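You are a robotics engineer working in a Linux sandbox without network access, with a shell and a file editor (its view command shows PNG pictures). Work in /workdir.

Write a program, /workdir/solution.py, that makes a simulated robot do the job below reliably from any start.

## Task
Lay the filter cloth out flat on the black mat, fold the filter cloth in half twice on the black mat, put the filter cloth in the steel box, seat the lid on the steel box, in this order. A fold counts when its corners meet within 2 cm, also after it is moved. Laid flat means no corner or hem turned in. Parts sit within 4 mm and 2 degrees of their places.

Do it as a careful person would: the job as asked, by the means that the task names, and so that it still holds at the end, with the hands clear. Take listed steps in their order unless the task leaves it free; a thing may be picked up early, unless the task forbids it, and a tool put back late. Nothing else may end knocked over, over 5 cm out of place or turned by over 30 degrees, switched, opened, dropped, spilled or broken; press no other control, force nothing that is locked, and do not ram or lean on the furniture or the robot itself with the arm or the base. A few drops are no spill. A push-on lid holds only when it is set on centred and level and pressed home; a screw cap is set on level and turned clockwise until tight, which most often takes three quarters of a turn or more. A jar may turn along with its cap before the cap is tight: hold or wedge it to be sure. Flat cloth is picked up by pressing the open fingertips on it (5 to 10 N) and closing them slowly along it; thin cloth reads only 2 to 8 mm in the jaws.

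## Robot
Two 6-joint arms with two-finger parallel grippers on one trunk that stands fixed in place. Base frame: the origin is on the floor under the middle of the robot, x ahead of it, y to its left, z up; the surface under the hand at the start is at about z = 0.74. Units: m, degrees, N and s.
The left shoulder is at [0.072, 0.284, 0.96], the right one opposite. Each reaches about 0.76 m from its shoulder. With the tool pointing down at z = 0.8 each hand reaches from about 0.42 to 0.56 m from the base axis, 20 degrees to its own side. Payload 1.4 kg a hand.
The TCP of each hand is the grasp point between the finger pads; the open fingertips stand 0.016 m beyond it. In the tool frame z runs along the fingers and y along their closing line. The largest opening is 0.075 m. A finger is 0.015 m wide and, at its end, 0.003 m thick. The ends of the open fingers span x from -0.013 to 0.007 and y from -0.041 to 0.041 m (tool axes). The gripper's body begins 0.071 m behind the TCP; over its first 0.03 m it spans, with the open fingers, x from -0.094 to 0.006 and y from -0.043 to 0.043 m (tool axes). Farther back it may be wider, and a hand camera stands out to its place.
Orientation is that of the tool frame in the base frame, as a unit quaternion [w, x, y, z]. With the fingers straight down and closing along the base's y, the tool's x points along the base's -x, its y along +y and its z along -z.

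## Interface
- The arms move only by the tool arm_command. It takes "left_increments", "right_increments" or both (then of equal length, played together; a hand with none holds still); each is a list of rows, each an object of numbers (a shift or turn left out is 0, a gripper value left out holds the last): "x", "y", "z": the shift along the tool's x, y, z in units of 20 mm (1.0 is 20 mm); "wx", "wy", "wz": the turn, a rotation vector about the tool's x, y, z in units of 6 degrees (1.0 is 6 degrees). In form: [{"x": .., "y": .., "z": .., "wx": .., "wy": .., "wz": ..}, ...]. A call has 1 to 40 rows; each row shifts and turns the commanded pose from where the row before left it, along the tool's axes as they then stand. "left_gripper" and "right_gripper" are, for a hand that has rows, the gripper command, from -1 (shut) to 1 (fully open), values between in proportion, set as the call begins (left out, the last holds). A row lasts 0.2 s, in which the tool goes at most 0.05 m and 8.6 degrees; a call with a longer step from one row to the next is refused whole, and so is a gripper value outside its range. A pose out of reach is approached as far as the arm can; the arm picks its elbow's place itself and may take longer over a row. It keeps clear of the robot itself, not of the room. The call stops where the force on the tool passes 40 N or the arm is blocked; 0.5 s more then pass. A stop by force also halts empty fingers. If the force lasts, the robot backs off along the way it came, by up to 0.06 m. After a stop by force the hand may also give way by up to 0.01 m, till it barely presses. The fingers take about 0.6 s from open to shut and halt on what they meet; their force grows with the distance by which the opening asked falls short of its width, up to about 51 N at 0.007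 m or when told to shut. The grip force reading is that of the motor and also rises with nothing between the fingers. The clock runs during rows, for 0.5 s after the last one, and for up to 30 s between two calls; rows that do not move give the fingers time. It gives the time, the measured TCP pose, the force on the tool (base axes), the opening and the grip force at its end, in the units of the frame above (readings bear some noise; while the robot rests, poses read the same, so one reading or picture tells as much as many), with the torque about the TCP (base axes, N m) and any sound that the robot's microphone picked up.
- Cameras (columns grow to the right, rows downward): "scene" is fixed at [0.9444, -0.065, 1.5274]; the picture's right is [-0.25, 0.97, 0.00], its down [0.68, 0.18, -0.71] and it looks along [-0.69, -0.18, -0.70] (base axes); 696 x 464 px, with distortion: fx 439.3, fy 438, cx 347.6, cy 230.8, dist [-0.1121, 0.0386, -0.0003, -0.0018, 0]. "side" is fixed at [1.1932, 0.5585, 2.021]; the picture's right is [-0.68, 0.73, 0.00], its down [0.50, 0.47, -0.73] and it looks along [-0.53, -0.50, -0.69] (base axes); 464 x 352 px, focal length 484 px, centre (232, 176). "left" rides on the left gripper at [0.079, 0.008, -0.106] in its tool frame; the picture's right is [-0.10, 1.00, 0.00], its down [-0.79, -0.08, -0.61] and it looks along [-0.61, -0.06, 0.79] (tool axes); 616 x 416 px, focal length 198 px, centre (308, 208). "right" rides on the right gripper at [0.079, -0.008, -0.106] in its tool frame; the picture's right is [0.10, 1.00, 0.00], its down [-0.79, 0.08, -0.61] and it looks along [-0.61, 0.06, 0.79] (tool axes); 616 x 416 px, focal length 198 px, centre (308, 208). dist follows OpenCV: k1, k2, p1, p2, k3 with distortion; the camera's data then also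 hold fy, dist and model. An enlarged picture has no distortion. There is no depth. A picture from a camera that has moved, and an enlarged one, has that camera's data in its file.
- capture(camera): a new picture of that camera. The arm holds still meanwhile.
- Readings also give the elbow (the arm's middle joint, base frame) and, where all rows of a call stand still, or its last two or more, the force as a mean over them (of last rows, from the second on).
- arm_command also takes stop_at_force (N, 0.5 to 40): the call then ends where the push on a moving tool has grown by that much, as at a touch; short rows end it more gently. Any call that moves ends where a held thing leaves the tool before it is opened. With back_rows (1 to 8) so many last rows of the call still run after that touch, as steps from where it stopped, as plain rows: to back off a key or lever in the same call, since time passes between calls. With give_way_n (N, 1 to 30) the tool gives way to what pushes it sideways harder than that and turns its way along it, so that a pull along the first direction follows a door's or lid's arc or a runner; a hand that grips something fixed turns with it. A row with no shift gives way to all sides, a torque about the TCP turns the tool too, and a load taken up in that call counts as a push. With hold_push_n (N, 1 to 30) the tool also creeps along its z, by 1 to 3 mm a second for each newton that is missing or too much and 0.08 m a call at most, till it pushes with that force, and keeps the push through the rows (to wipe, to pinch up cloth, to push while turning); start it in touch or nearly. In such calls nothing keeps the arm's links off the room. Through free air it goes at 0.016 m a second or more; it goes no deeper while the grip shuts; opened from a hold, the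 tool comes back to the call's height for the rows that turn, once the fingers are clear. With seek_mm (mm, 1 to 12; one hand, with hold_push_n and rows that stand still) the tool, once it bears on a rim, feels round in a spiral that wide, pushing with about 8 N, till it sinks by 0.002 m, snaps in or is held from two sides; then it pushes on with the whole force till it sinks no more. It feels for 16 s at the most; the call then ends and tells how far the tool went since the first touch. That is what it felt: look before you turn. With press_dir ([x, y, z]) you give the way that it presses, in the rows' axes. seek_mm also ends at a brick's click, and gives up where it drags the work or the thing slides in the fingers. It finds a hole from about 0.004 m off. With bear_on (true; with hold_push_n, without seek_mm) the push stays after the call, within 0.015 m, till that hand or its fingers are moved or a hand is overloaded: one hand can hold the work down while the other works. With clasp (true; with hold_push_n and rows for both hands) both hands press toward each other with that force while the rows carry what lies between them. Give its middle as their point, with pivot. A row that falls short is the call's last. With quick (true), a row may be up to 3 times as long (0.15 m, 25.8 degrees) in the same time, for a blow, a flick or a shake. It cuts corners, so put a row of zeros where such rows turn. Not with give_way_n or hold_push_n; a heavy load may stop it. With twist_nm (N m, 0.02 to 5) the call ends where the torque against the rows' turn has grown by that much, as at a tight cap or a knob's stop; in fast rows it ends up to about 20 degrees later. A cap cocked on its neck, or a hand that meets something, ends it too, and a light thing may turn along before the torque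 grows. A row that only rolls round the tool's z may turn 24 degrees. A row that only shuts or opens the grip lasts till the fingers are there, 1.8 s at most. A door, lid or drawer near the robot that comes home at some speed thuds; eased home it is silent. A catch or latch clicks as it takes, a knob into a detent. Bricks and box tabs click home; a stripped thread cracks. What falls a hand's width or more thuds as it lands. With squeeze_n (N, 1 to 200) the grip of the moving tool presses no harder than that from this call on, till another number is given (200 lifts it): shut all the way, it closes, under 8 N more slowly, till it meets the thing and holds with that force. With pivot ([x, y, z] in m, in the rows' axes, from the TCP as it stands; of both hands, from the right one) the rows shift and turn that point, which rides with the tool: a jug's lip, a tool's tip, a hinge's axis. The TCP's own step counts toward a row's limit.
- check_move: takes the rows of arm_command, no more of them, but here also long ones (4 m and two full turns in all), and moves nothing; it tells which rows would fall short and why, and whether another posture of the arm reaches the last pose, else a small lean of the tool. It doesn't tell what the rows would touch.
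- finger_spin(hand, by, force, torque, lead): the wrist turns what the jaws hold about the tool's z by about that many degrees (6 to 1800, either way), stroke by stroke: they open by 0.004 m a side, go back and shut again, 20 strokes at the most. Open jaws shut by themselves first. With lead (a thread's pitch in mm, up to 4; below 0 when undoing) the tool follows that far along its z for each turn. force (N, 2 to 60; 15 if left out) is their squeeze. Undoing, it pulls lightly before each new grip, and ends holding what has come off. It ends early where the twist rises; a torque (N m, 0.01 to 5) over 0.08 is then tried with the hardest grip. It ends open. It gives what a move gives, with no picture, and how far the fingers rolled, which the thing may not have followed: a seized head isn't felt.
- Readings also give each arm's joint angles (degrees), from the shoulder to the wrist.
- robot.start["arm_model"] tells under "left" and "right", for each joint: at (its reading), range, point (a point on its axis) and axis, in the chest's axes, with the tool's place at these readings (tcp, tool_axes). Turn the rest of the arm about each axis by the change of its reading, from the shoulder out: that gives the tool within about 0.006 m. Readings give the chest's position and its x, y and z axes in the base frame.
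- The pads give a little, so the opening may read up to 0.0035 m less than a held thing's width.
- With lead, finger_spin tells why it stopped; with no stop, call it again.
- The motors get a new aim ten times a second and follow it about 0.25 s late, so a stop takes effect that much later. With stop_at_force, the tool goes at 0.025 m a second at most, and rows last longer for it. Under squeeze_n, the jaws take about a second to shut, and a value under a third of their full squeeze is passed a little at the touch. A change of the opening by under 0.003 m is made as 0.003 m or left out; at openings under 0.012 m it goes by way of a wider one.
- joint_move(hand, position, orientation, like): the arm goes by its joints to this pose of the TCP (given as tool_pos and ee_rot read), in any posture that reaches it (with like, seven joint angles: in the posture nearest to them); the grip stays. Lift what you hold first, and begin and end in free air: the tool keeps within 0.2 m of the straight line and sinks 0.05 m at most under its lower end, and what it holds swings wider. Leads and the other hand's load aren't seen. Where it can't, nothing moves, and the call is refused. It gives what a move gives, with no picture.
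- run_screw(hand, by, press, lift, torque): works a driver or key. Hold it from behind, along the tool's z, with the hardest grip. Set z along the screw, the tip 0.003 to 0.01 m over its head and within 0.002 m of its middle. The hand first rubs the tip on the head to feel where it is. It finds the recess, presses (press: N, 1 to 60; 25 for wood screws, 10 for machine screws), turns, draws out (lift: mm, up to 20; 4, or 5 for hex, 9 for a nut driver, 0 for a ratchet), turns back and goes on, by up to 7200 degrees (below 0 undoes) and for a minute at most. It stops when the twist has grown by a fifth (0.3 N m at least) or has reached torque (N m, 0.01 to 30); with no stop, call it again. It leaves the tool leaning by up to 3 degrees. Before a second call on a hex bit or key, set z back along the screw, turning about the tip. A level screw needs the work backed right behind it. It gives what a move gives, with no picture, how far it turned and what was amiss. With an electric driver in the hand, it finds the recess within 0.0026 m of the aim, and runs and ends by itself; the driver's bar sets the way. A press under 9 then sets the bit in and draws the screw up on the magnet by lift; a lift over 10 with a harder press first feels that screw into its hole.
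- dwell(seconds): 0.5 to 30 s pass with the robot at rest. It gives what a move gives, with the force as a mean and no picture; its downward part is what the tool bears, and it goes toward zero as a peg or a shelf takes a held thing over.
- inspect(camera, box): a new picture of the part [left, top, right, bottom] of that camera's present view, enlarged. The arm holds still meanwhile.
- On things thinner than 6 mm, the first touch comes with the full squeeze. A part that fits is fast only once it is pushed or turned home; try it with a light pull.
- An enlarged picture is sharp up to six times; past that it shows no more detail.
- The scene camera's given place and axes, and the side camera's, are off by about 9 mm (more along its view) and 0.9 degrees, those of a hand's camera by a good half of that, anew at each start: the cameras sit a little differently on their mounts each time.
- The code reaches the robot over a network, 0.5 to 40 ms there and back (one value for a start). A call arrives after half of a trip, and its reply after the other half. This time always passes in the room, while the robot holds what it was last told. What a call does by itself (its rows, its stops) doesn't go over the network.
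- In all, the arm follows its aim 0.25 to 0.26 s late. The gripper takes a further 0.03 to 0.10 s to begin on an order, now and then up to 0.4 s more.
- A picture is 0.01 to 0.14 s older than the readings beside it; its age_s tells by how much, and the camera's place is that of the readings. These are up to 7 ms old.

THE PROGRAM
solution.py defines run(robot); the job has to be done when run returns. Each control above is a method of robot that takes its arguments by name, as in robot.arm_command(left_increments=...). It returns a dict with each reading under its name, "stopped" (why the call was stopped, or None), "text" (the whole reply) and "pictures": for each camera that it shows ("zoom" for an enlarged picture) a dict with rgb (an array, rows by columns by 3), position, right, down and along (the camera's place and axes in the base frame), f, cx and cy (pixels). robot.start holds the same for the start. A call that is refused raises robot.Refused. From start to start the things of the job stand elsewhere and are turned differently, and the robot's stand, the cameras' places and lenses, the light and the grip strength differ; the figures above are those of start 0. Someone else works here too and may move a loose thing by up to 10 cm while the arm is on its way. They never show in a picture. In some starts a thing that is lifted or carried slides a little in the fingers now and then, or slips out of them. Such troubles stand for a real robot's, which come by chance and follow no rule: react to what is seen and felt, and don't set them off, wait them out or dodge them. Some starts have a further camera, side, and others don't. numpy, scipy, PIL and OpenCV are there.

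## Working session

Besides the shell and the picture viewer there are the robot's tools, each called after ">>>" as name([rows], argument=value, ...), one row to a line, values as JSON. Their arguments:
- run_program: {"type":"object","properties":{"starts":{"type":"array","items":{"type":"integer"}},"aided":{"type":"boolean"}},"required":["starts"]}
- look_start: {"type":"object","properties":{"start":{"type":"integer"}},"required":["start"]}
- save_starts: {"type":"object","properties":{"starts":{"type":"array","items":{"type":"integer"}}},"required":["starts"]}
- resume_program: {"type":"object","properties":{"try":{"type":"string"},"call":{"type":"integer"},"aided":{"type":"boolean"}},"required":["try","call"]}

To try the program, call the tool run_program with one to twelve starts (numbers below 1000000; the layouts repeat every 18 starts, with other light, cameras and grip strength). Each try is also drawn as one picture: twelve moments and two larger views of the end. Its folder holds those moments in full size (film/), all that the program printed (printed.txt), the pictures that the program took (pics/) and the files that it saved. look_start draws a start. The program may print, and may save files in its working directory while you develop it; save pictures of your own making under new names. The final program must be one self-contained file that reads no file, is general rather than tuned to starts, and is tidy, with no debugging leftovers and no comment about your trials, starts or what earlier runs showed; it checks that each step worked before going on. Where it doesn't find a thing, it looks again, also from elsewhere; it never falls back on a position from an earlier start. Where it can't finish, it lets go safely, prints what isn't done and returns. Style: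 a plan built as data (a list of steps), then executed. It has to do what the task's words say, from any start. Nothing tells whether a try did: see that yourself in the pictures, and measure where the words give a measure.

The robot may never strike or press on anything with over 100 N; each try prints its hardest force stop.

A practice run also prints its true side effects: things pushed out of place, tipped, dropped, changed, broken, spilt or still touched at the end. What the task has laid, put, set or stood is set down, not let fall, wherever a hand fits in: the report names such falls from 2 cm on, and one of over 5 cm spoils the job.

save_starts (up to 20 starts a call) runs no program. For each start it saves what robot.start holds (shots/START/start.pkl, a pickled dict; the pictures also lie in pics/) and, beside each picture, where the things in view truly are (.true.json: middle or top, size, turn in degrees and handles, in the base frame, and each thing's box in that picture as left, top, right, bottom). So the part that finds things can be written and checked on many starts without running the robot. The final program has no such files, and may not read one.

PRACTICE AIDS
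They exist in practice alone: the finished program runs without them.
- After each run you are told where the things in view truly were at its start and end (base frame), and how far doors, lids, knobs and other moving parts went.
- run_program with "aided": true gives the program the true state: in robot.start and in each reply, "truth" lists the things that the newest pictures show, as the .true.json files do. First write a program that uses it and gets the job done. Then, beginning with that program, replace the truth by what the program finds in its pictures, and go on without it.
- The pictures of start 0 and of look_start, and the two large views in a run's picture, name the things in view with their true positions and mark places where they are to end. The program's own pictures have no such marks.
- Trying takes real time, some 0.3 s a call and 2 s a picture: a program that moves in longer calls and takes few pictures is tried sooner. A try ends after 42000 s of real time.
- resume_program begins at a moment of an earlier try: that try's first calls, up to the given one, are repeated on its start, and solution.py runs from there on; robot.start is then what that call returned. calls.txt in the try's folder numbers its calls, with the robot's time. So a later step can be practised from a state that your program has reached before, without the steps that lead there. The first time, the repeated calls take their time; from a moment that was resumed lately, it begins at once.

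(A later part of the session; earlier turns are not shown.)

```bash
cd /workdir && cat src/g_cloth_hands.py
```

```text
# ---------------------------------------------------------------- handling the cloth

CLOTH_SIDE = 0.318
LAYER = 0.002
SCOOP_OPENINGS = {1: 0.034, 2: 0.04}
SCOOP_STEPS = {1: 0.0013, 2: 0.0024}
SCOOP_LEADS = {1: 0.0, 2: 0.008}
SCOOP_DEPTH = 0.62
JAW_SPEED = 0.026
PRESS_FORCE = 2.0
HOVER = 0.09
HOLDING = 0.0011
DOUBLED = 0.00205


def side_of(hand):
    return 1 if hand.name == 'left' else -1


def upright(hand, tip, facing=None, tilt=0.0):
    """Joint angles for this place with the fingers pointing down as nearly as they can, facing so or as now."""
    way = hand.outward(tip)
    roll = np.clip(hand.q[5] if facing is None else facing - way, JOINT_LOW[5], JOINT_HIGH[5])
    guess = np.r_[hand.joints(tip, grip_axes(way, tilt))[:5], roll]
    return hand.reach(tip, grip_axes(way + roll, tilt, way), guess, np.r_[left_of(direction(way)), 0])


def watch_pose(hand, xy):
    """A pose high by the shoulder from which the hand's camera sees this place clear of the fingers."""
    way, far = hand.outward(xy), norm(xy - hand.foot[:2])
    tilt = np.clip(np.arctan2(far - 0.13, 0.45) - rad(8), rad(12), rad(45))
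    return upright(hand, at(hand.foot[:2] + 0.24 * direction(way), 0.33), way, tilt)


def park_pose(hand):
    """A pose off to the arm's own side, out of the other's way and of the cameras' view."""
    way = hand.outward((0, 0)) / 4 + side_of(hand) * rad(55)
    return upright(hand, at(hand.foot[:2] + 0.27 * direction(way), 0.3), way, rad(20))


def tipped(toward, angle):
    """The turn that tips this level direction downward."""
    return turn(np.r_[left_of(toward), 0] * angle)


class Scoop:
    """A grasp in which one finger holds the cloth down and the other sweeps a corner over the mat up against it."""

    press, aims, across, thinnest = 3.0, 2, 0.0, HOLDING
    margin, narrowest, slide, parallax = 0.006, 0.014, 0.85, 0.0025

    def __init__(self, hand, xy, bisector, layers, swing, side, least_tilt):
        self.hand, self.bisector, self.layers, self.least_tilt = hand, bisector, layers, least_tilt
        self.opening, self.step, self.lead = SCOOP_OPENINGS[layers], SCOOP_STEPS[layers], SCOOP_LEADS[layers]
        self.swing = swing
        self.inward = direction(heading(bisector) + self.across + swing)
        self.facing = hand.outward(xy) + wrap(heading(self.inward) + side * np.pi / 2 - hand.outward(xy))
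        self.aim_at(xy)

    def aim_at(self, xy):
        """Take this as the place to be grasped, and tilt the fingers until the arm has room to spare there."""
        hand, self.xy = self.hand, xy
        for self.tilt in np.arange(self.least_tilt, rad(49), rad(2)):
            self.place()
            self.axes = grip_axes(self.facing, self.tilt)
            self.q = hand.joints(at(self.middle), self.leaning(0))
            lifted = hand.joints(at(self.pinch, 0.015), self.leaning(1))
            self.possible = hand.can_take(self.q) and joint_room(lifted) > rad(2)
            if self.possible and min(self.q[2], lifted[2]) > ELBOW_SPARE:
                break
        fingers = hand.fingers(self.q, self.opening)
        self.possible = self.possible and all(thing.gaps(fingers).min() > 0.004 for thing in hand.obstacles.values())
        self.balls = hand.balls(self.q)
        self.cost = (self.tilt / rad(30)) ** 2 + (self.swing / rad(25)) ** 2

    def place(self):
        """Set where the open fingers come down, and where they meet."""
        heel = min(self.tilt / rad(12), 1) * 0.008 * direction(self.facing)
        self.middle = (self.xy + heel + self.inward * (self.opening / 2 - self.margin)
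                       + self.opening / 2 * (self.bisector - self.inward * (self.inward @ self.bisector)))
        self.pinch = self.middle + self.opening / 2 * self.inward

    @property
    def home(self):
        """Where the shut jaws put the corner back as it lay."""
        return self.xy + SCOOP_DEPTH * self.opening * self.bisector

    def leaning(self, shut):
        """Axes that keep the outer finger on the mat and the inner one on the cloth when the jaws are so far shut."""
        return tipped(self.inward, -self.step / max((1 - shut) * self.opening, self.narrowest)) @ self.axes

    def pose(self, height, xy=None, shut=0.0):
        drop = self.step * min((1 - shut) * self.opening / self.narrowest, 1)
        tip = at(self.middle if xy is None else xy, height + 0.005 * np.sin(self.tilt) + drop / 2)
        return self.hand.reach(tip, self.leaning(shut), self.q, self.axes[:, 1])

    def sighted(self, view, within):
        """Where a view from close by shows the place to be taken; None if it is not there."""
        outline = cloth_outline([view])
        if not len(outline.points):
            return None
        corners = [corner.handle for corner in outline.corners if corner.inward @ self.bisector > 0.3]
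        places = sorted(corners, key=lambda xy: norm(xy - self.xy)) + [outline.points[outline.nearest(self.xy)]]
        return next((xy for xy in places if norm(xy - self.xy) < within), None)

    def aimed(self, view, within):
        """Aim anew by a view from close by, which shows a tip that stands up farther off than it is."""
        xy, away = self.sighted(view, within), left_of(self.bisector)
        away = away if away @ direction(self.facing) > 0 else -away
        if xy is not None:
            self.aim_at(xy - max((xy - self.xy) @ away - self.parallax, 0) * away)
        return xy is not None

    def miss(self):
        return self.hand.tip[:2] - self.middle

    def amiss(self, rig):
        return not -0.007 < self.miss() @ self.inward < 0.004 or norm(self.miss()) > 0.008

    def sweeping(self, shares):
        """Joint aims with which the sticking joints slide the fingers to their meeting place, as the jaws shut so far."""
        hand, start = self.hand, self.hand.tip[:2]
        path = np.array([self.pose(-0.003, start + shut * (self.pinch - start), shut) for shut in shares])
        moves, usual = path[-1] - path[0], stiction(hand.q)
        ways = np.where(np.abs(moves) > rad(0.5), np.sign(moves), np.sign(hand.aim - hand.q))
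        pull = hand.bearing(np.r_[self.inward, 0])
        pull = pull * self.lead / norm(hand.pose(hand.q + pull)[0] - hand.tip)
        hand.goal, hand.load = path[-1], hand.load + pull
        return list(path + hand.load + ways * usual * np.where(ways * hand.load < 0, self.slide, 1))

    def lifting(self, stops):
        """Joint angles for stops that are so far inward of the pinch, so high, and point so far toward the cloth."""
        route = [self.hand.q]
        for inward, height, lean in stops:
            route.append(self.hand.reach(at(self.pinch + inward * self.bisector, height),
                                         tipped(self.bisector, -rad(lean)) @ self.axes, route[-1], self.axes[:, 0]))
        return route[1:]

    def hem(self, toward):
        """The heading of the corner's hem that runs more nearly that way."""
        angle = wrap(heading(toward) - heading(self.bisector))
        return heading(toward) - angle + np.copysign(np.pi / 4, angle)

    def carrying(self, hem, yaw, over, bend):
        """Axes that keep a line of this heading level, the cloth yawed, turned over about it and bent at the tips."""
        body = left_of(direction(hem)) * np.sign(left_of(direction(hem)) @ self.bisector)
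        return about_z(yaw) @ tipped(body, over) @ tipped(self.inward, bend - np.pi / 2) @ self.axes


class TipScoop(Scoop):
    """A scoop of a square corner whose tip is turned in."""

    def sighted(self, view, within):
        outline = cloth_outline([view])
        corner = outline.square_corner(outline.nearest(self.xy)) if len(outline.points) > 200 else None
        if corner and corner.doubt < 20 and norm(corner.handle - self.xy) < within:
            return corner.handle
        return super().sighted(view, within)


class EdgeScoop(Scoop):
    """A scoop of a place on the cloth's edge, the bisector standing square to it."""

    def sighted(self, view, within):
        outline = cloth_outline([view])
        xy = outline.crossing(self.xy, self.bisector) if len(outline.points) else None
        return xy if xy is not None and norm(xy - self.xy) < within else None


class Pinch(Scoop):
    """A grasp in which both fingers press on the cloth, either side of the bisector, and gather it up."""

    press, aims, across, inset, parallax = 7.0, 1, np.pi / 2, 0.05, np.inf

    def place(self):
        self.middle = self.pinch = self.xy + self.inset * self.bisector
        self.step = 0.0


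class LinePinch(Pinch, EdgeScoop):
    """A pinch at the end of a printed line."""

    aims, inset = 4, 0.018

    def amiss(self, rig):
        """Whether the fingertips, where they have come down, are off the edge or off the line between them."""
        across, tip = left_of(self.bisector), self.hand.tip
        line = printed_line([rig.glance(self.hand)], tip[:2], self.bisector, (0.0, 0.02), tip[2] - MAT_Z, 0.009)
        note('   line', self.hand.name[0], None if line is None else np.array([(line - self.xy) @ across, (tip[:2] - line) @ across]))
        if line is not None:
            self.xy = self.xy + ((line - self.xy) @ across) * across
            self.place()
        return not -0.007 < self.miss() @ self.bisector < 0.004 or abs(self.miss() @ across) > 0.0015


class Straddle(Pinch):
    """A grasp in which the fingers stand on the mat, either side of a corner, and gather all its layers."""

    press, aims, inset = 4.0, 2, 0.02

    def place(self):
        super().place()
        self.opening = OPEN

    def amiss(self, rig):
        return norm(self.miss()) > 0.005


class Stroke(Scoop):
    """A press on the top layer, from which the fingertips draw it along the bisector."""

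    press, aims = 2.0, 1

    def place(self):
        self.middle = self.pinch = self.xy
        self.opening, self.step, self.lead = 0.018, 0.0, 0.0

    def draw(self, rig, length):
        """Aim farther and farther along, until the fingertips have slid so far; then lift them."""
        hand, start, ahead = self.hand, self.hand.tip[:2], length
        while (left := length - (hand.tip[:2] - start) @ self.bisector) > 0.0015 and ahead < length + 0.03:
            self.pinch, ahead = start + ahead * self.bisector, ahead + max(0.6 * left, 0.002)
            rig.command({hand: list(np.linspace(hand.aim, self.sweeping([0, 1])[-1], 4)[1:])})
            note('   drawn', np.array([(hand.tip[:2] - start) @ self.bisector, (hand.tip[:2] - start) @ left_of(self.bisector), hand.tip[2] - MAT_Z]))
        rig.line({hand: [self.pose(0.04, hand.tip[:2])]}, speed=0.08)


def scoop_options(hand, corner, layers=1, tilts=(0,), swings=(0, 15, -15, 30, -30), kind=Scoop):
    """The scoops of this corner that the hand can make, the easiest first."""
    options = [kind(hand, corner.xy, corner.inward, layers, rad(swing), side, rad(tilt))
               for swing in swings for side in (1, -1) for tilt in tilts]
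    return sorted((scoop for scoop in options if scoop.possible), key=lambda scoop: scoop.cost)


def touch_down(rig, scoops):
    """Set the open fingertips on their places, again where they miss."""
    rig.line({s.hand: [s.pose(0.024)] for s in scoops}, rows=3)
    astray, leads = scoops, dict.fromkeys(scoops, 0.0)
    for left in reversed(range(scoops[0].aims)):
        rig.line({s.hand: [s.pose(0.009, s.middle + leads[s])] for s in astray}, rows=2)
        rig.line({s.hand: [s.pose(-0.003, s.middle + leads[s])] for s in astray}, speed=0.02,
                 loads={s.hand: s.hand.bearing(-s.press * UP) for s in astray})
        note(' miss', *[np.array([s.miss() @ s.bisector, s.miss() @ left_of(s.bisector)]) for s in astray])
        astray = [s for s in astray if s.amiss(rig)]
        if not left or not astray:
            break
        leads = {s: leads[s] - 0.7 * s.miss() for s in astray}
        rig.line({s.hand: [s.pose(0.02, s.middle + leads[s])] for s in astray}, rows=2)


def sweep(rig, scoops):
    """Shut the jaws slowly while each hand follows the place where its fingers are to meet."""
    closed = JAW_SPEED * ROW_TIME * np.arange(max(s.opening for s in scoops) / JAW_SPEED / ROW_TIME + 2)
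    aims = {s.hand: s.sweeping(np.minimum(closed / s.opening, 1)) for s in scoops}
    rig.command({hand: list(np.linspace(hand.aim, path[0], 3)[1:]) for hand, path in aims.items()})
    stage_scoop('ready', scoops)
    rig.command({hand: path[1:] for hand, path in aims.items()}, **rig.set_jaws(dict.fromkeys(aims, 0.0)), squeeze_n=30)
    if max(hand.width for hand in aims) > 0.006:
        rig.rest(0.5)
    note('  swept', *[f'w{s.hand.width * 1e4:.0f} lag {(s.pinch - s.hand.tip[:2]) @ s.inward * 1e3:.0f} z{(s.hand.tip[2] - MAT_Z) * 1e3:.1f}' for s in scoops])
    stage_scoop('shut', scoops)
    for scoop in scoops:
        scoop.pinch = scoop.hand.tip[:2]
    rig.line({s.hand: [s.pose(0.016, s.pinch, 1)] for s in scoops}, speed=0.1)


def take(rig, scoops, within=0.025):
    """Look closely, set the open fingers down and sweep the cloth up; whether all hands hold it."""
    idle = {hand: park_pose(hand) for hand in rig.hands if all(s.hand is not hand for s in scoops) and hand.opening}
    for tried, steeper in enumerate((1.0, 1.4, 0.5)):
        if not rig.travel({s.hand: s.pose(HOVER) for s in scoops} | idle, openings={s.hand: s.opening for s in scoops}):
            return False
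        idle = {}
        for scoop in scoops:
            scoop.step *= steeper
            if not scoop.aimed(rig.look(scoop.hand.name), within + 0.01 * tried):
                note('aim failed')
                return False
        touch_down(rig, scoops)
        note(*[f'press {s.hand.name[0]} {(s.xy * 1e3).round()} in {np.degrees(heading(s.inward)):.0f} face {np.degrees(s.facing):.0f} tilt {np.degrees(s.tilt):.0f} z{(s.hand.tip[2] - MAT_Z) * 1e3:.0f} off {s.miss() @ s.bisector * 1e3:.0f},{s.miss() @ left_of(s.bisector) * 1e3:.0f} F{s.hand.force[2]:.0f} step {s.step * 1e3:.1f} |' for s in scoops])
        stage_scoop('down', scoops)
        sweep(rig, scoops)
        stage_scoop('held', scoops)
        scoops = [s for s in scoops if s.hand.width < s.thinnest]
        if not scoops:
            return True
        rig.line({s.hand: [s.pose(0.008, s.home, 1)] for s in scoops}, speed=0.05)
        let_go(rig, [scoop.hand for scoop in scoops])
    return False


def left_behind(rig, scoop, beyond):
    """Whether a layer sticks out so far beyond the outer finger, now that the hand has lifted the corner."""
    view, (tip, axes) = rig.glance(scoop.hand), scoop.hand.pose()
    outer = -axes[:, 1] * np.sign(scoop.axes[:2, 1] @ scoop.inward)
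    edge = largest_patch(cloth_pixels(view))[0][:, ::-1]
    stage_left(scoop, ((view.rays(edge) - unit(tip - view.place)) @ outer).max(initial=0))
    return ((view.rays(edge) - unit(tip - view.place)) @ outer > beyond).sum() > 5


def lay_back(rig, scoops):
    """Put scooped corners back where they lay."""
    rig.line({s.hand: [s.pose(0.035, s.pinch, 1), s.pose(0.01, s.home, 1)] for s in scoops}, speed=0.1)
    let_go(rig, [scoop.hand for scoop in scoops])


def let_go(rig, hands, opening=0.018):
    """Open the fingers a little and draw them back off the cloth."""
    rig.grip(dict.fromkeys(hands, opening), rows=2)
    routes = {}
    for hand in hands:
        tip, axes = hand.pose()
        routes[hand] = [hand.reach(tip - back * axes[:, 2] + up * UP, axes, hand.q)
                        for back, up in ((0.024, 0.006), (0.04, 0.03))]
    rig.line(routes, speed=0.12)


def pinch_anywhere(rig, outline):
    """Pinch the cloth up where it is deepest and a hand gets at it; that hand, or None."""
    depth = cv2.distanceTransform(np.uint8(outline.mask), cv2.DIST_L2, 3)[::12, ::12]
    cells = np.argwhere(depth > 8)
    for xy in TABLE_GRID.place(12 * cells[np.argsort(-depth[tuple(cells.T)])])[:80]:
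        hand = min(rig.hands, key=lambda hand: norm(xy - hand.foot[:2]))
        low, high = (upright(hand, at(xy, height), hand.outward(xy)) for height in (0.002, 0.12))
        clear = all(thing.gaps(hand.fingers(low, 0.04)).min() > 0.006 for thing in rig.obstacles.values())
        if clear and not rig.obstacles['lid'].outside(xy) < 0 and norm(hand.pose(low)[0] - at(xy)) < 0.006:
            rig.travel({hand: high, rig.other(hand): park_pose(rig.other(hand))}, openings={hand: 0.04})
            rig.line({hand: [upright(hand, at(xy, 0.03))]}, speed=0.12)
            rig.line({hand: [low]}, speed=0.03, loads={hand: hand.bearing(-PRESS_FORCE * UP, low)})
            rig.grip({hand: 0.0}, rows=9, squeeze_n=30)
            rig.line({hand: [high]}, speed=0.12)
            return hand if hand.width > HOLDING else None
    return None


def put_down(rig):
    """Lower whatever the hands still hold to just over the mat, and let it go."""
    for hand in rig.hands:
        if hand.opening == 0 and hand.width > HOLDING and hand.tip[2] > MAT_Z + 0.04:
            side = side_of(hand)
            place = np.clip(hand.tip[:2] * [1, side], [-0.12, 0.08], [0.05, 0.14]) * [1, side]
            rig.line({hand: [upright(hand, at(place, 0.015))]}, speed=0.15)
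        if hand.opening == 0:
            let_go(rig, [hand], 0.03)
```

```bash
cd /workdir && cat src/j_lid.py; cat dev/build.py; cat dev/ed.py
```

```text
# ---------------------------------------------------------------- the lid

LID_WEIGHT = 4.0
KNOB_BITE = 0.012
KNOB_WIDTHS = (0.024, 0.036)
CARRY_HEIGHT = LID_ON_BOX + 0.028
SEATING_SHY = 0.003
NUDGE = 0.008
FINGER_FRONT = 0.006


def overhead_pose(hand, square, ahead):
    """A pose from which the hand's camera looks down on the square, so far ahead of its middle."""
    way = hand.outward(square.middle)
    facing = way + np.pi / 2 + wrap(square.yaw - way, np.pi / 2)
    axes = grip_axes(facing, rad(20), facing - rad(120))
    camera = at(square.middle + ahead * direction(facing), square.height + 0.39)
    return hand.reach(camera + axes @ (TCP_TO_TIP - hand.survey.mount[hand.name][0]), axes)


def knob_joints(hand, lid, axes, back=0.0, rise=0.0):
    return hand.joints(at(lid.middle, lid.height + KNOB_MIDDLE + rise) + (KNOB_BITE - back) * axes[:, 2], axes)


def knob_axes(hand, lid, goals):
    """The most upright axes with which the hand holds the knob both here and at the goals."""
    for elbow, intrusion in ((ELBOW_SPARE + rad(5), 0.0), (ELBOW_SPARE, 0.0), (0.0, 0.0), (0.0, 0.006), (0.0, 0.012)):
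        for tilt in rad(np.arange(0, 53, 2)):
            for swing in rad([0, 15, -15, 30, -30]):
                axes = grip_axes(hand.outward(lid.middle) + swing, tilt)
                poses = (knob_joints(hand, place, about_z(wrap(place.yaw - lid.yaw, np.pi / 2)) @ axes, rise=rise)
                         for place in [lid] + goals for rise in (0.004, CARRY_HEIGHT - place.height))
                if all(q[2] > elbow and hand.can_take(q, intrusion) for q in poses):
                    return axes
    raise Failed('the lid is out of reach')


class Carried:
    """The lid in a hand, as it was last seen."""

    def __init__(self, hand, lid):
        self.hand = hand
        self.fix(lid)

    def fix(self, lid):
        tip, axes = self.hand.pose()
        level = turn(np.r_[left_of(lid.slope), 0])
        self.lid = lid
        self.offset, self.axes = level @ (tip - at(lid.middle, lid.height)), level @ axes

    def joints(self, xy, height, yaw):
        turned = about_z(wrap(yaw - self.lid.yaw, np.pi / 2))
        return self.hand.joints(at(xy, height) + turned @ self.offset, turned @ self.axes)

    def expected(self):
        """Where the lid is now, if it has not slid."""
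        tip, axes = self.hand.pose()
        turned = axes @ self.axes.T
        middle = tip - turned @ self.offset
        return Square(middle, self.lid.yaw + heading(turned[:, 0]), LID_HALF, middle[2] - MAT_Z, -turned[:2, 2])

    def held(self):
        return KNOB_WIDTHS[0] < self.hand.width < KNOB_WIDTHS[1]

    def move(self, rig, stops, speed, **extras):
        went = rig.line({self.hand: [self.joints(*stop) for stop in stops]}, speed, **extras)
        if not went or not self.held():
            raise Failed('the lid met something' if self.held() else 'the lid is not in the hand')

    def look(self, views):
        """Learn from these pictures how the lid has slid in the hand."""
        lid = self.expected()
        near = 2.0 * (norm(SEARCH_GRID.xy - lid.middle, axis=-1) < 0.025)
        seen = fit_lid(views, lid) or fit_lid(views, search_square(
            views, LID_HALF, lid.height, lid.yaw + rad(np.arange(-15, 16, 3)), near)[0])
        stage_lid('carried', lid, seen)
        self.fix(seen or lid)
        return self.expected()

    def set_down(self, rig, place):
        """Carry the lid to this place on the table, lower it and let it go."""
        now = self.expected()
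        self.move(rig, [(now.middle, CARRY_HEIGHT, now.yaw), (place.middle, CARRY_HEIGHT, place.yaw),
                        (place.middle, LID_ON_TABLE + 0.015, place.yaw)], 0.12)
        self.move(rig, [(place.middle, LID_ON_TABLE, place.yaw)], 0.03)
        leave_knob(rig)


def take_lid(job, goals):
    """Grip the knob and lift the lid clear of the box's rim."""
    rig, hand, lid = job.rig, job.rig.right, job.lid
    for name in ('lid', 'knob', 'box') if lid.height > BOX_RIM - 0.01 else ('lid', 'knob'):
        rig.obstacles.pop(name, None)
    axes, rise = knob_axes(hand, lid, goals), 0.0 if lid.half else 0.004
    note('knob tilt', round(np.degrees(np.arccos(-axes[2, 2]))))
    rig.travel({hand: knob_joints(hand, lid, axes, 0.05, 0.03), rig.left: watch_pose(rig.left, goals[0].middle)},
               openings={hand: 0.065})
    if lid.half:
        views = rig.close_views([rig.left], [at(lid.middle, lid.height)], 0.17) + [rig.glance(hand)]
        lid = fit_lid(views, lid)
        stage_lid('before grip', job.lid, lid)
        if lid is None:
            job.lid = find_lid(views, job.box) or job.lid
            raise Failed('the lid is no longer where it was')
    if not rig.line({hand: [knob_joints(hand, lid, axes, back, rise + 0.1 * back) for back in (0.03, 0)]}, speed=0.07):
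        raise Failed('the fingers met the lid')
    rig.settle([hand], 0.002)
    rig.grip({hand: 0.0}, rows=4, squeeze_n=200)
    closing = unit(axes[:2, 1])
    middle = lid.middle + ((hand.tip[:2] - lid.middle) @ closing) * closing
    job.carried = carried = Carried(hand, Square(middle, lid.yaw, LID_HALF, lid.height))
    carried.move(rig, [(middle, lid.height + 0.002, lid.yaw)], 0.05)
    hand.burden = LID_WEIGHT
    carried.move(rig, [(middle, lid.height + 0.015, lid.yaw), (middle, CARRY_HEIGHT + 6 * rise, lid.yaw)], 0.1)
    return carried


def draw_back(rig, hand):
    tip, axes = hand.pose()
    rig.line({hand: [hand.reach(tip - 0.035 * axes[:, 2] + 0.03 * UP, axes, hand.q)]}, speed=0.12)


def leave_knob(rig):
    hand = rig.right
    hand.burden = 0.0
    rig.play({hand: [hand.q]})
    rig.grip({hand: 0.06}, rows=3)
    draw_back(rig, hand)


def parking_place(job):
    """A place on the table behind the box, clear of the mat."""
    behind = max(job.box.corners()[:, 0].max() + LID_HALF + 0.03, np.clip(job.lid.middle[0], 0.135, 0.18))
    return Square((behind, -0.34), 0.0, LID_HALF, LID_ON_TABLE)


def lid_aside(job):
    site = Square(job.site.middle, heading(job.site.ahead), CLOTH_SIDE / 2)
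    corners = job.lid.corners()
    return site.outside(np.linspace(corners, np.roll(corners, 1, 0), 20)).min() > 0.022


def park_lid(job):
    place = parking_place(job)
    take_lid(job, [place]).set_down(job.rig, place)


def bring_over_box(job, carried, beside):
    """Measure the box with the lid held beside it, and carry the lid over it; again if the box moves meanwhile."""
    rig, last = job.rig, None
    for _ in range(3):
        carried.move(rig, [(beside.middle, CARRY_HEIGHT, beside.yaw)], 0.15)
        views = rig.close_views([rig.left], [at(job.box.middle, BOX_RIM), at(beside.middle, BOX_RIM)], 0.19)
        lid = carried.look(views)
        box = fit_box(hide(views, lid), job.box) or find_box(views, lid)
        stage_box('beside', box)
        if box is None:
            break
        job.box = box
        carried.move(rig, [(box.middle, CARRY_HEIGHT, box.yaw)], 0.12)
        views = rig.close_views([rig.left], [at(box.middle, BOX_RIM)], 0.15)
        under = fit_box(hide(views, carried.look(views)), box)
        stage_box('under lid', under)
        if any(other and norm(other.middle - box.middle) < most for other, most in ((under, 0.012), (last, 0.003))):
            return box
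        last = box
    raise Failed('the box is not where it was')


def nudge(rig, hand, way, length):
    """Move the fingertips so far this level way, pushing harder where they fall short."""
    push, end = np.r_[way, 0], hand.tip + length * np.r_[way, 0]
    goal = hand.shifted(hand.q, end)
    for force in (1, 2, 3, 4.5):
        rig.line({hand: [goal]}, speed=0.025, loads={hand: hand.bearing(force * push)})
        note('   nudged', force, np.array([(end - hand.tip) @ push, (end - hand.tip) @ np.r_[left_of(way), 0], end[2] - hand.tip[2]]))
        if (end - hand.tip) @ push < 0.002:
            break


def seat_lid(job):
    """Set the lid down a little short of its place, and nudge it sideways and then ahead, so that its lip drops in."""
    rig, hand, box = job.rig, job.rig.right, job.box
    beside = Square(box.middle + [0.19, 0], box.yaw, LID_HALF, CARRY_HEIGHT)
    carried = take_lid(job, [Square(box.middle, box.yaw, LID_HALF, LID_ON_BOX), beside])
    box = bring_over_box(job, carried, beside)
    facing = heading(-hand.pose()[1][:, 0])
    ahead = direction(facing + wrap(box.yaw - facing, np.pi / 2))
    aside = left_of(ahead) * (-1) ** job.tries[seat_lid]
    aim = box.middle - SEATING_SHY * (ahead + aside)
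    carried.move(rig, [(aim, LID_ON_BOX + 0.013, box.yaw)], 0.05, rows=3)
    rig.settle([hand], 0.0012, 3)
    carried.move(rig, [(aim, LID_ON_BOX + 0.003, box.yaw)], 0.02)
    hand.burden = 0.0
    rig.play({hand: [hand.q]})
    stage_lid('unloaded', carried.expected(), None, aim)
    (tip, axes), knob, play = hand.pose(), carried.expected().middle, 0.005
    rig.grip({hand: 2 * (KNOB_RADIUS + play)}, rows=3)
    stage_lid('let go', carried.expected(), None, aim)
    nudge(rig, hand, aside, play + NUDGE)
    stage_lid('nudged aside', carried.expected(), None, aim)
    knob = at(knob + max((hand.tip - tip)[:2] @ aside - play, 0) * aside, LID_ON_BOX + KNOB_MIDDLE + 0.002)
    behind = knob - (KNOB_RADIUS + FINGER_FRONT + 0.012) * np.r_[ahead, 0]
    ready = hand.reach(behind, axes, hand.q)
    rig.line({hand: [ready]}, speed=0.06, openings={hand: 0.06})
    rig.grip({hand: 0.013}, rows=2)
    stage_lid('behind', carried.expected(), None, aim)
    nudge(rig, hand, ahead, (behind - hand.tip)[:2] @ ahead + 0.018 + NUDGE)
    stage_lid('nudged ahead', carried.expected(), None, aim)
    rig.line({hand: [ready]}, speed=0.08)
    draw_back(rig, hand)


def seated(job):
    """Whether the lid lies level on the rim, and no part of the rim shows beside it from above."""
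    rig, lid = job.rig, job.lid
    if not lid.half or lid.height < BOX_RIM or norm(lid.middle - job.box.middle) > 0.03:
        return False
    above = []
    for ahead in (-0.01, 0.06):
        rig.travel({rig.right: overhead_pose(rig.right, lid, ahead)})
        above.append(rig.zoom(rig.look('right'), [at(lid.middle, lid.height)], 0.14))
    lid = fit_lid(rig.close_views([rig.left], [at(lid.middle, lid.height)], 0.14) + above, lid)
    stage_lid('END', job.lid, lid)
    return (lid is not None and lid.height < LID_ON_BOX + 0.0018 and norm(lid.slope) < rad(0.85)
            and not any([rim_shows(view, lid) for view in above]))
# build.py exp.py [run_dir call]...  -> dev solution ; build.py final -> final solution
import sys,glob,pickle,base64,zlib
src=''.join(open(f).read() for f in sorted(glob.glob('/workdir/src/[a-y]_*.py')))
if sys.argv[1]=='final':
    out=''.join(l for l in (src+open('/workdir/src/z_run.py').read()).splitlines(True) if not l.lstrip().startswith(('note(','stage(','stage_')))
else:
    res=None
    if len(sys.argv)>2:
        R=[]
        for run,n in zip(sys.argv[2::2],map(int,sys.argv[3::2])):
            D=pickle.load(open(f'/workdir/runs/{run}/log.pkl','rb'))
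            st={k:v for k,v in D['start'].items() if k not in('pictures','text')}; T={t['name']:t for t in st.get('truth') or []}
            for e in D['log']:
                if e['n']<=n: st.update({k:v for k,v in e['reply'].items() if k not in('pictures','text')}); T.update({t['name']:t for t in e['reply'].get('truth') or []})
            st['truth']=list(T.values())
            if 'mat' not in st: st['mat']=next((t for t in D['start'].get('truth',[]) if t['name']=='black mat'),None)
            R.append((n,D['states'][n],st))
        res=base64.b64encode(zlib.compress(pickle.dumps(R))).decode()
    out=src+open('/workdir/dev/harness.py').read()+f'RESUME={res!r}\n'+open('/workdir/dev/xl.py').read()+open('/workdir/dev/xc.py').read()+open('/workdir/dev/xs.py').read()+open(sys.argv[1]).read()
compile(out,'s','exec');open('/workdir/solution.py','w').write(out)
def sub(p,*pairs):
    p='/workdir/'+p; s=open(p).read()
    for a,b in pairs:
        assert s.count(a)==1,(p,a,s.count(a)); s=s.replace(a,b)
    open(p,'w').write(s)
def between(p,a,b,new):
    p='/workdir/'+p; s=open(p).read(); i=s.index(a); j=s.index(b,i+1) if b else len(s)
    open(p,'w').write(s[:i]+new+s[j:])
```

```bash
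cd /workdir && cat dev/an157.py; echo -----; cat dev/an158.py; echo -----; cat dev/an161.py; echo ----; cat dev/x36.py; echo ----; cat dev/dry.py
```

```text
exec(open('/workdir/dev/f2d.py').read())
import warnings; warnings.simplefilter('ignore')
E=pickle.load(open('/workdir/dev/f2end.pkl','rb')); FT=pickle.load(open('/workdir/dev/f2feat3.pkl','rb'))
def width(o,xy,a):
    return o.crossing(xy,a)
for r,e,f in zip(R,E,FT):
    pre=cloth_outline([un(d) for d in r['pre']]); vs=[un(d) for d in e['views']]; post=cloth_outline([un(d) for d in r['post']])
    a=pre.squared(np.array([1.,0])); h=left_of(a)*r['hem']
    q=pre.quad(a); c=q[0 if r['hem']>0 else 3].xy
    o=cloth_outline(vs); out=[]
    for y in (-.04,-.115):
        p=c+y*h; mid=(pre.crossing(p,a)+pre.crossing(p+.32*a,a))/2; fold=o.crossing(mid,a); out+=[(fold-mid)@a,(fold-mid)@h]
    f['fo']=out
    g=lambda p,ax:np.nan if p is None else (p-c)@ax
    f['eys']=[g(printed_line(vs,c+x0*a-.066*h,a,(0.,x1-x0),.008,.016),h) for x0,x1 in((.04,.12),(.06,.13),(.085,.13),(.04,.07))]
    for v in vs: v.hidden[:]=False
    f['eyn']=[g(printed_line(vs,c+x0*a-.066*h,a,(0.,x1-x0),.008,.016),h) for x0,x1 in((.04,.12),(.06,.13),(.085,.13),(.04,.07))]
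    f['sides']=sorted(cv2.minAreaRect(np.float32(post.points))[1]); f['area']=post.area
    I=lambda x:(np.array(x)*1e3).round()
    print(f"{r['run']:13}{r['hem']:+d} xy {r['xy']*1e3:.0f} flap",I(f['F'].mean(0)-f['N'].mean(0)),'fold',I(out),'ey',I(f['eys']),I(f['eyn']),'py',I(f['py']),'sides',I(f['sides']),f"{post.area/.159**2:.2f}")
pickle.dump(FT,open('/workdir/dev/f2feat4.pkl','wb'))
-----
exec(open('/workdir/dev/an155.py').read().split("for n in(['tipx']")[0].replace('f2feat3','f2feat4').replace(",f['efar']]",",f['efar'],f['eys'][0]]"))
X['e0']=G(lambda f:f['eys'][0]); X['e1']=G(lambda f:f['eys'][1]); X['fh']=G(lambda f:f['fo'][0]); X['fc']=G(lambda f:f['fo'][2]); X['rot']=X['fh']-X['fc']; X['e0m']=X['e0']-X['m1']; X['e0h']=X['e0']-X['hem0']
for n in(['fh'],['fc'],['fh','fc'],['fh','e0'],['fh','dx']): reg(flap[:,0],n,'x')
for n in(['e0'],['e1'],['e0m'],['e0h'],['e0','m1'],['e0','rot'],['e0','m1','rot'],['e0','m1','hemside'],['e0','hemside'],['e0','m1','rot','hemside'],['e0','fc'],['e0','m3','hem3']): reg(flap[:,1],n,'y')
print({k:(X[k].mean().round(1),X[k].std().round(1)) for k in('e0','m1','fh','fc','rot')})
X['tcy']=G(lambda f:f['tipc'][1]); X['tcx']=G(lambda f:f['tipc'][0]); X['clgap']=X['tcy']-X['cl0']; X['span']=X['tipy']-X['tcy']; X['wfar']=X['hem3']-X['cl3']; X['skew']=X['hem3']-X['hem0']; X['cskew']=X['cl3']-X['cl0']
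print({k:(X[k].mean().round(1),X[k].std().round(1)) for k in('tipy','tcy','clgap','span','wfar','skew','cskew')})
for n in(['tipy'],['tcy'],['tipy','tcy'],['tipy','tcy','cl3'],['tipy','tcy','wfar'],['tipy','tcy','m3'],['tipy','tcy','hemside'],['tipy','tcy','m3','hemside'],['tipy','tcy','m3','cl3','hemside']): reg(X['e0'],n,'e0'); reg(Fm[:,1],n,'     Fy')
for n in(['tipx'],['tipx','tcx'],['tipx','span'],['tipx','hemside']): reg(X['fh'],n,'fh')
-----
exec(open('/workdir/dev/an160.py').read().split("def creases")[0])
def rough(view,box):
    steps=np.arange(-.055,.055,.001); spots=box.middle+steps[:,None,None]*direction(box.yaw)+steps[:,None]*left_of(direction(box.yaw))
    px=view.project(np.dstack([spots,np.full(spots.shape[:2],MAT_Z+.01)]))
    rim=view.place+(np.dstack([spots,np.full(spots.shape[:2],MAT_Z)])-view.place)*(view.place[2]-MAT_Z-BOX_RIM)/(view.place[2]-MAT_Z)
    ok=view.inside(px)&~(view.sample(np.uint8(view.hidden),px)>0)&(box.outside(rim)<-.008)&(view.sample(np.uint8(cloth_pixels(view)),px)>0)
    ok=cv2.erode(cv2.morphologyEx(np.uint8(ok),cv2.MORPH_CLOSE,disc(5)),disc(6))>0
    light=cv2.GaussianBlur(view.sample(view.logs[...,0],px).astype(np.float32),(0,0),1)
    g=cv2.morphologyEx(light,cv2.MORPH_GRADIENT,disc(3))
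    return int(ok.sum()/100),[int((ok&(g>t)).sum()) for t in(.12,.18)]
for r in R:
    if r['run']<'053': continue
    vs=[un(d) for d in r['views']]; box=Square(*r['box'],BOX_HALF,BOX_RIM); C=r['C']; xy=max(norm((a-b)[:2]) for a in C for b in C)
    w=direction(rad(-135)+box.yaw); t=C[:,:2].mean(0)-box.middle
    hem=[int(m[1]) for m in(re.search(r' limp .* hem (-?1)',x) for x in open(f"/workdir/runs/{r['run']}/notes.txt")) if m][-1]
    print(r['run'],f"{hem:+d} xy {xy*1e3:.0f} tail along {t@w*1e3:.0f} across {t@left_of(w)*1e3:.0f} z {C[:,2].mean()*1e3:.0f}",[(v.camera,rough(v,box)) for v in vs if v.camera!='left'])
----
def stage_left(s,off):
    n=SPY[0].n; C=corners_now(); t=s.hand.tip-[0,0,MAT_Z]; k=np.argsort(norm(C-t,axis=1))[:s.layers]
    missed=bool((C[k][:,2]<.025).any()); note('   LEFT',f'pic{n} share {off:.2f} missed {missed} tool',(C[k]-t)@s.hand.pose()[1],'z',C[k][:,2])
def stage_tip(job,corner,missing):
    n=SPY[0].n; C=corners_now(); k=norm(C[:,:2]-corner.xy,axis=1).argmin(); d=(C[k,:2]-corner.xy)@corner.inward
    note('   TIP',n-3,4,corner.xy,corner.inward,'own',int(k),f'in {d*1e3:.1f} z {C[k,2]*1e3:.1f} blunt {corner.blunt*1e3:.1f}',np.array(missing))
    LAST['C']=C
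LAST={}
def stage_limpness(job):
    C=LAST['C']; return .001 if (-C[:,0]+C[:,1]).argmax()%2 else -.001
def stage_drag():
    d=(.008,.014)[int(SPY[0].t*1000)%2]; note('   DRAG',d); return d
def stage_snap(tag,hand):
    snap(SPY[0].rig,tag.replace(' ','_'),hand.tip*[1,1,0]+[0,0,MAT_Z],.2)
def stage_stroke(s):
    SPY[0].rig.glance(s.hand); C=corners_now(); note('  snap prestroke',f'pic{SPY[0].n}',C,'at',s.xy,f'tilt {np.degrees(s.tilt):.0f}')
def stage_tow(part,grip):
    if part: snap(SPY[0].rig,f'tow{part}',at(grip.hand.tip[:2]+.11*grip.hand.pose()[1][:2,0],.03),.16)
plain_boxed=boxed; SEEN=[0]
def trial_boxed(job):
    ok=plain_boxed(job)
    if ok and not SEEN[0]:
        SEEN[0]=1; job.rig.zoom(job.views[1],[at(job.box.middle)],.11); job.rig.fixed_views([at(job.box.middle)],.11)
    return ok
def experiment(spy,rig,resumed):
    global TIME_LIMIT
    TIME_LIMIT=680; learn_arms(rig)
    note('LEFT UNDONE',[s.name for s in execute(Job(rig),[s._replace(check=trial_boxed) if s.check is plain_boxed else s for s in PLAN])])

plain_survey=start_survey
def start_survey(robot):
    if int(robot.start['pictures']['scene']['rgb'].sum())%6==0: robot.start['pictures'].pop('side',None); open('notes.txt','a').write('NO SIDE CAMERA\n')
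    return plain_survey(robot)
----
# dry.py layout.. : kinematic dry run of the cloth steps with scripted outlines
exec(open('/workdir/dev/load.py').read())
VERB='-v' in sys.argv
def note(*a):
    if VERB or a[0] in('  limp','fold plan','box plan','knob tilt','folded'): print('   ',*a)
def stage(*a): pass
stage_tow=stage_packet=stage_stroke=stage_lid=stage_box=stage_things=stage_fold=stage_scoop=stage_snap=stage
def stage_drag(): return .012
def stage_limpness(job): return 0
def limp_side(job,side): return side>0
exec([l for l in open('/workdir/dev/xl.py') if l.startswith('VARIANT')][0])
_hl=open('/workdir/src/h_cloth_steps.py').read().replace('if norm(left.tip - right.tip) < span + 0.018:','if norm(left.tip - right.tip) > 0.29:'); exec(compile(_hl,'h','exec'))
def left_behind(*a): return False
def stage_target(b,s): return b.middle
class Kin:
    Refused=RuntimeError
    def __init__(s,start):
        s.start=start; s.t=0; s.least=.008; s.q={h:rad(np.array(start[h+'_joint angles'])[[0,1,3,4,5,6]]-[0,0,0,0,90,0])*JOINT_SIGNS[h] for h in HANDS}; s.c={h:q.copy() for h,q in s.q.items()}; s.w=dict.fromkeys(HANDS,.075); s.rig=None; s.worst={}
    def reply(s):
        r=dict(stopped=None,text='',time_s=s.t)
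        for h in HANDS:
            r[h+'_joint angles']=np.insert(np.degrees(s.q[h]*JOINT_SIGNS[h])+[0,0,0,0,90,0],2,0); r[h+'_grip_width']=s.w[h]; r[h+'_wrist_force']=np.zeros(3)
        return r
    def arm_command(s,**k):
        n=len(k.get('left_increments') or k['right_increments']); assert 0<n<=40; s.t+=.2*n+.5
        import inspect; who='/'.join([f.function for f in inspect.stack(0) if f.function not in('arm_command','command','play','line','<module>')][:2])
        for i in range(n):
            for h in HANDS:
                if h+'_increments' in k:
                    row=k[h+'_increments'][i]; tcp,A=chain(s.c[h])[3:]; d=.02*np.array([row[a] for a in 'xyz']); w=rad(6)*np.array([row[a] for a in('wx','wy','wz')]); assert norm(d)<=.05 and norm(w)<=rad(8.6)
                    s.c[h]=solve_chain(tcp+A@d,A@turn(w)); st=stiction(s.q[h]); s.q[h]=np.clip(s.q[h],s.c[h]-st,s.c[h]+st)
            if min(x.pose(s.q[x.name])[0][2] for x in s.rig.hands)<MAT_Z-.004: continue
            B=[x.balls(s.q[x.name]) for x in s.rig.hands]
            for key,v in [('arms',gap_between(*B))]+[('crowd'+x.name[0],-x.crowding(s.q[x.name]).max()) for x in s.rig.hands]+[(nm,min(t.gaps(b).min() for b in B)) for nm,t in s.rig.obstacles.items()]: s.worst[key]=min(s.worst.get(key,(9,'')),(v,who+(f' {[int(s.rig.obstacles[key].gaps(b).argmin()) for b in B]}' if key in s.rig.obstacles else f' {s.rig.hands[key[-1]=="r"].crowding(s.q[HANDS[key[-1]=="r"]]).argmax()}' if key[0]=='c' else '')+f' {np.degrees(s.q[HANDS[key!="crowdl"]]).round()}'))
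        for h in HANDS:
            if h+'_gripper' in k: s.w[h]=max((k[h+'_gripper']+1)/2*.075,s.least)
        return s.reply()
    def dwell(s,seconds): s.t+=seconds; return s.reply()
    def report(s,tag): print(f'  {tag} t={s.t:.0f}',{k:(round(float(v)*1e3),w) for k,(v,w) in s.worst.items() if v<(-.004 if k[0]=='c' else .03 if k=='arms' else .012)}); s.worst={}
def poly(P):
    m=np.zeros(TABLE_GRID.xy.shape[:2],np.uint8); cv2.fillPoly(m,[np.int32(TABLE_GRID.cell(np.array(P))[:,::-1]*16)],1,shift=4); return Outline(m)
NOW=[None]
def cloth_outline(v): return NOW[0]
Rig.look=Rig.zoom=Rig.glance=lambda s,*a:None
def printed_line(views,xy,*a): return xy
Rig.fixed_views=lambda s,*a:[]
def make(n):
    st=pickle.load(open(f'/workdir/shots/{n}/start.pkl','rb')); T={t['name']:t for t in json.load(open(f'/workdir/shots/{n}/pics/000_scene.true.json'))['things']}; m=T['black mat']
    sv=Survey(st,np.array(m['top'][:2]),rad(m['yaw']+90)); r=Kin(st); rig=r.rig=Rig(r,sv)
    sq=lambda t,*a:Square((np.array(t['centre'])-m['top'])@about_z(rad(m['yaw']+90)),rad(t['yaw']-m['yaw']),*a)
    rig.obstacles.update(box=sq(T['steel box'],.103,.048),lid=sq(T['steel lid'],.105,.008),knob=sq(T['steel lid'],.014,.035))
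    return r,rig
def rect(site,a,b,c,d): return poly([site.xy(a,c),site.xy(b,c),site.xy(b,d),site.xy(a,d)])
Rig.close_views=lambda s,*a:[]
def fit_lid(v,l): return l
def fit_box(v,b): return b
def hide(v,l): return v
def rim_shows(*a): return False
Rig.look=Rig.zoom=Rig.glance=lambda s,*a:None
def _look(s,focus):
    s.rig.travel({hand: watch_pose(hand, focus) for hand in s.rig.hands}); s.cloth=NOW[0]; s.track([])
Job.look=_look
if __name__=='__main__':
  for n in [int(a) for a in sys.argv[1:] if a[0]!='-']:
    r,rig=make(n); job=Job(rig); site=job.site; h=.159; print(n,site.middle); t0=time.time(); job.box,job.lid=rig.obstacles['box'],rig.obstacles['lid']
    def go(f,o,tag,focus=MAT_FOCUS):
        if o is not None: job.cloth=NOW[0]=o
        try: f(job)
        except Failed as e: print('  FAILED',e)
        free_hands(job); job.look(focus); r.report(tag)
    job.look(MAT_FOCUS); r.report('start')
    if not lid_aside(job):
        r.least=.031; go(park_lid,None,'park'); job.lid=parking_place(job); job.look(MAT_FOCUS); r.least=.008; print('  aside',lid_aside(job))
    if '-s' in sys.argv:
      go(spread_cloth,poly([(-.07,.26),(-.2,.37),(-.08,.45),(.02,.36)]),'trail')
      job.misses=3; go(spread_cloth,poly(job.box.middle+np.array([(-.07,.07),(-.07,-.07),(.07,-.07),(.07,.07)])),'anywhere')
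      for tag,o in (('tri',poly([(-.13,.28),(-.13,-.15),(.09,.07)])),('sq',rect(site,-h,h,-h,h))): go(spread_cloth,o,tag)
    if '-m' in sys.argv:
      for a,b in ((-1,1),(1,1),(1,-1),(-1,-1)):
        r.least=.0022; job.shovelled=False; P=[site.xy(h*x,h*y) for x,y in ((-1,1),(1,1),(1,-1),(-1,-1))]; k=((-1,1),(1,1),(1,-1),(-1,-1)).index((a,b)); P=P[k:]+P[:k]
        go(lambda job:straighten_tip(job,job.cloth.quad(site.ahead)[k]),poly([P[0]+.02*unit(P[1]-P[0])]+P[1:]+[P[0]+.02*unit(P[3]-P[0])]),f'mend{k}'); r.least=.008
    job.limpness=1 if '-L' in sys.argv else -1 if '-R' in sys.argv else 0
    go(fold_once,rect(site,-h,h,-h,h),'fold1'); c=folding_place(job)-[CLOTH_SIDE/2,0]
    go(fold_again,poly(c+np.array([(0,-.081),(.324,-.081),(.324,.081),(0,.081)])),'fold2')
    go(box_cloth,poly(c+np.array([(0,-.081),(.16,-.081),(.16,.081),(0,.081)])),'box',STEEL_FOCUS)
    if '-l' in sys.argv:
      r.least=.031; go(seat_lid,None,'lid',STEEL_FOCUS); job.lid=Square(job.box.middle,job.box.yaw,LID_HALF,LID_ON_BOX); job.look(STEEL_FOCUS); print('  seated',seated(job)); r.report('check'); go(seat_lid,None,'relid',STEEL_FOCUS)
    print('  cpu',round(time.time()-t0))
```

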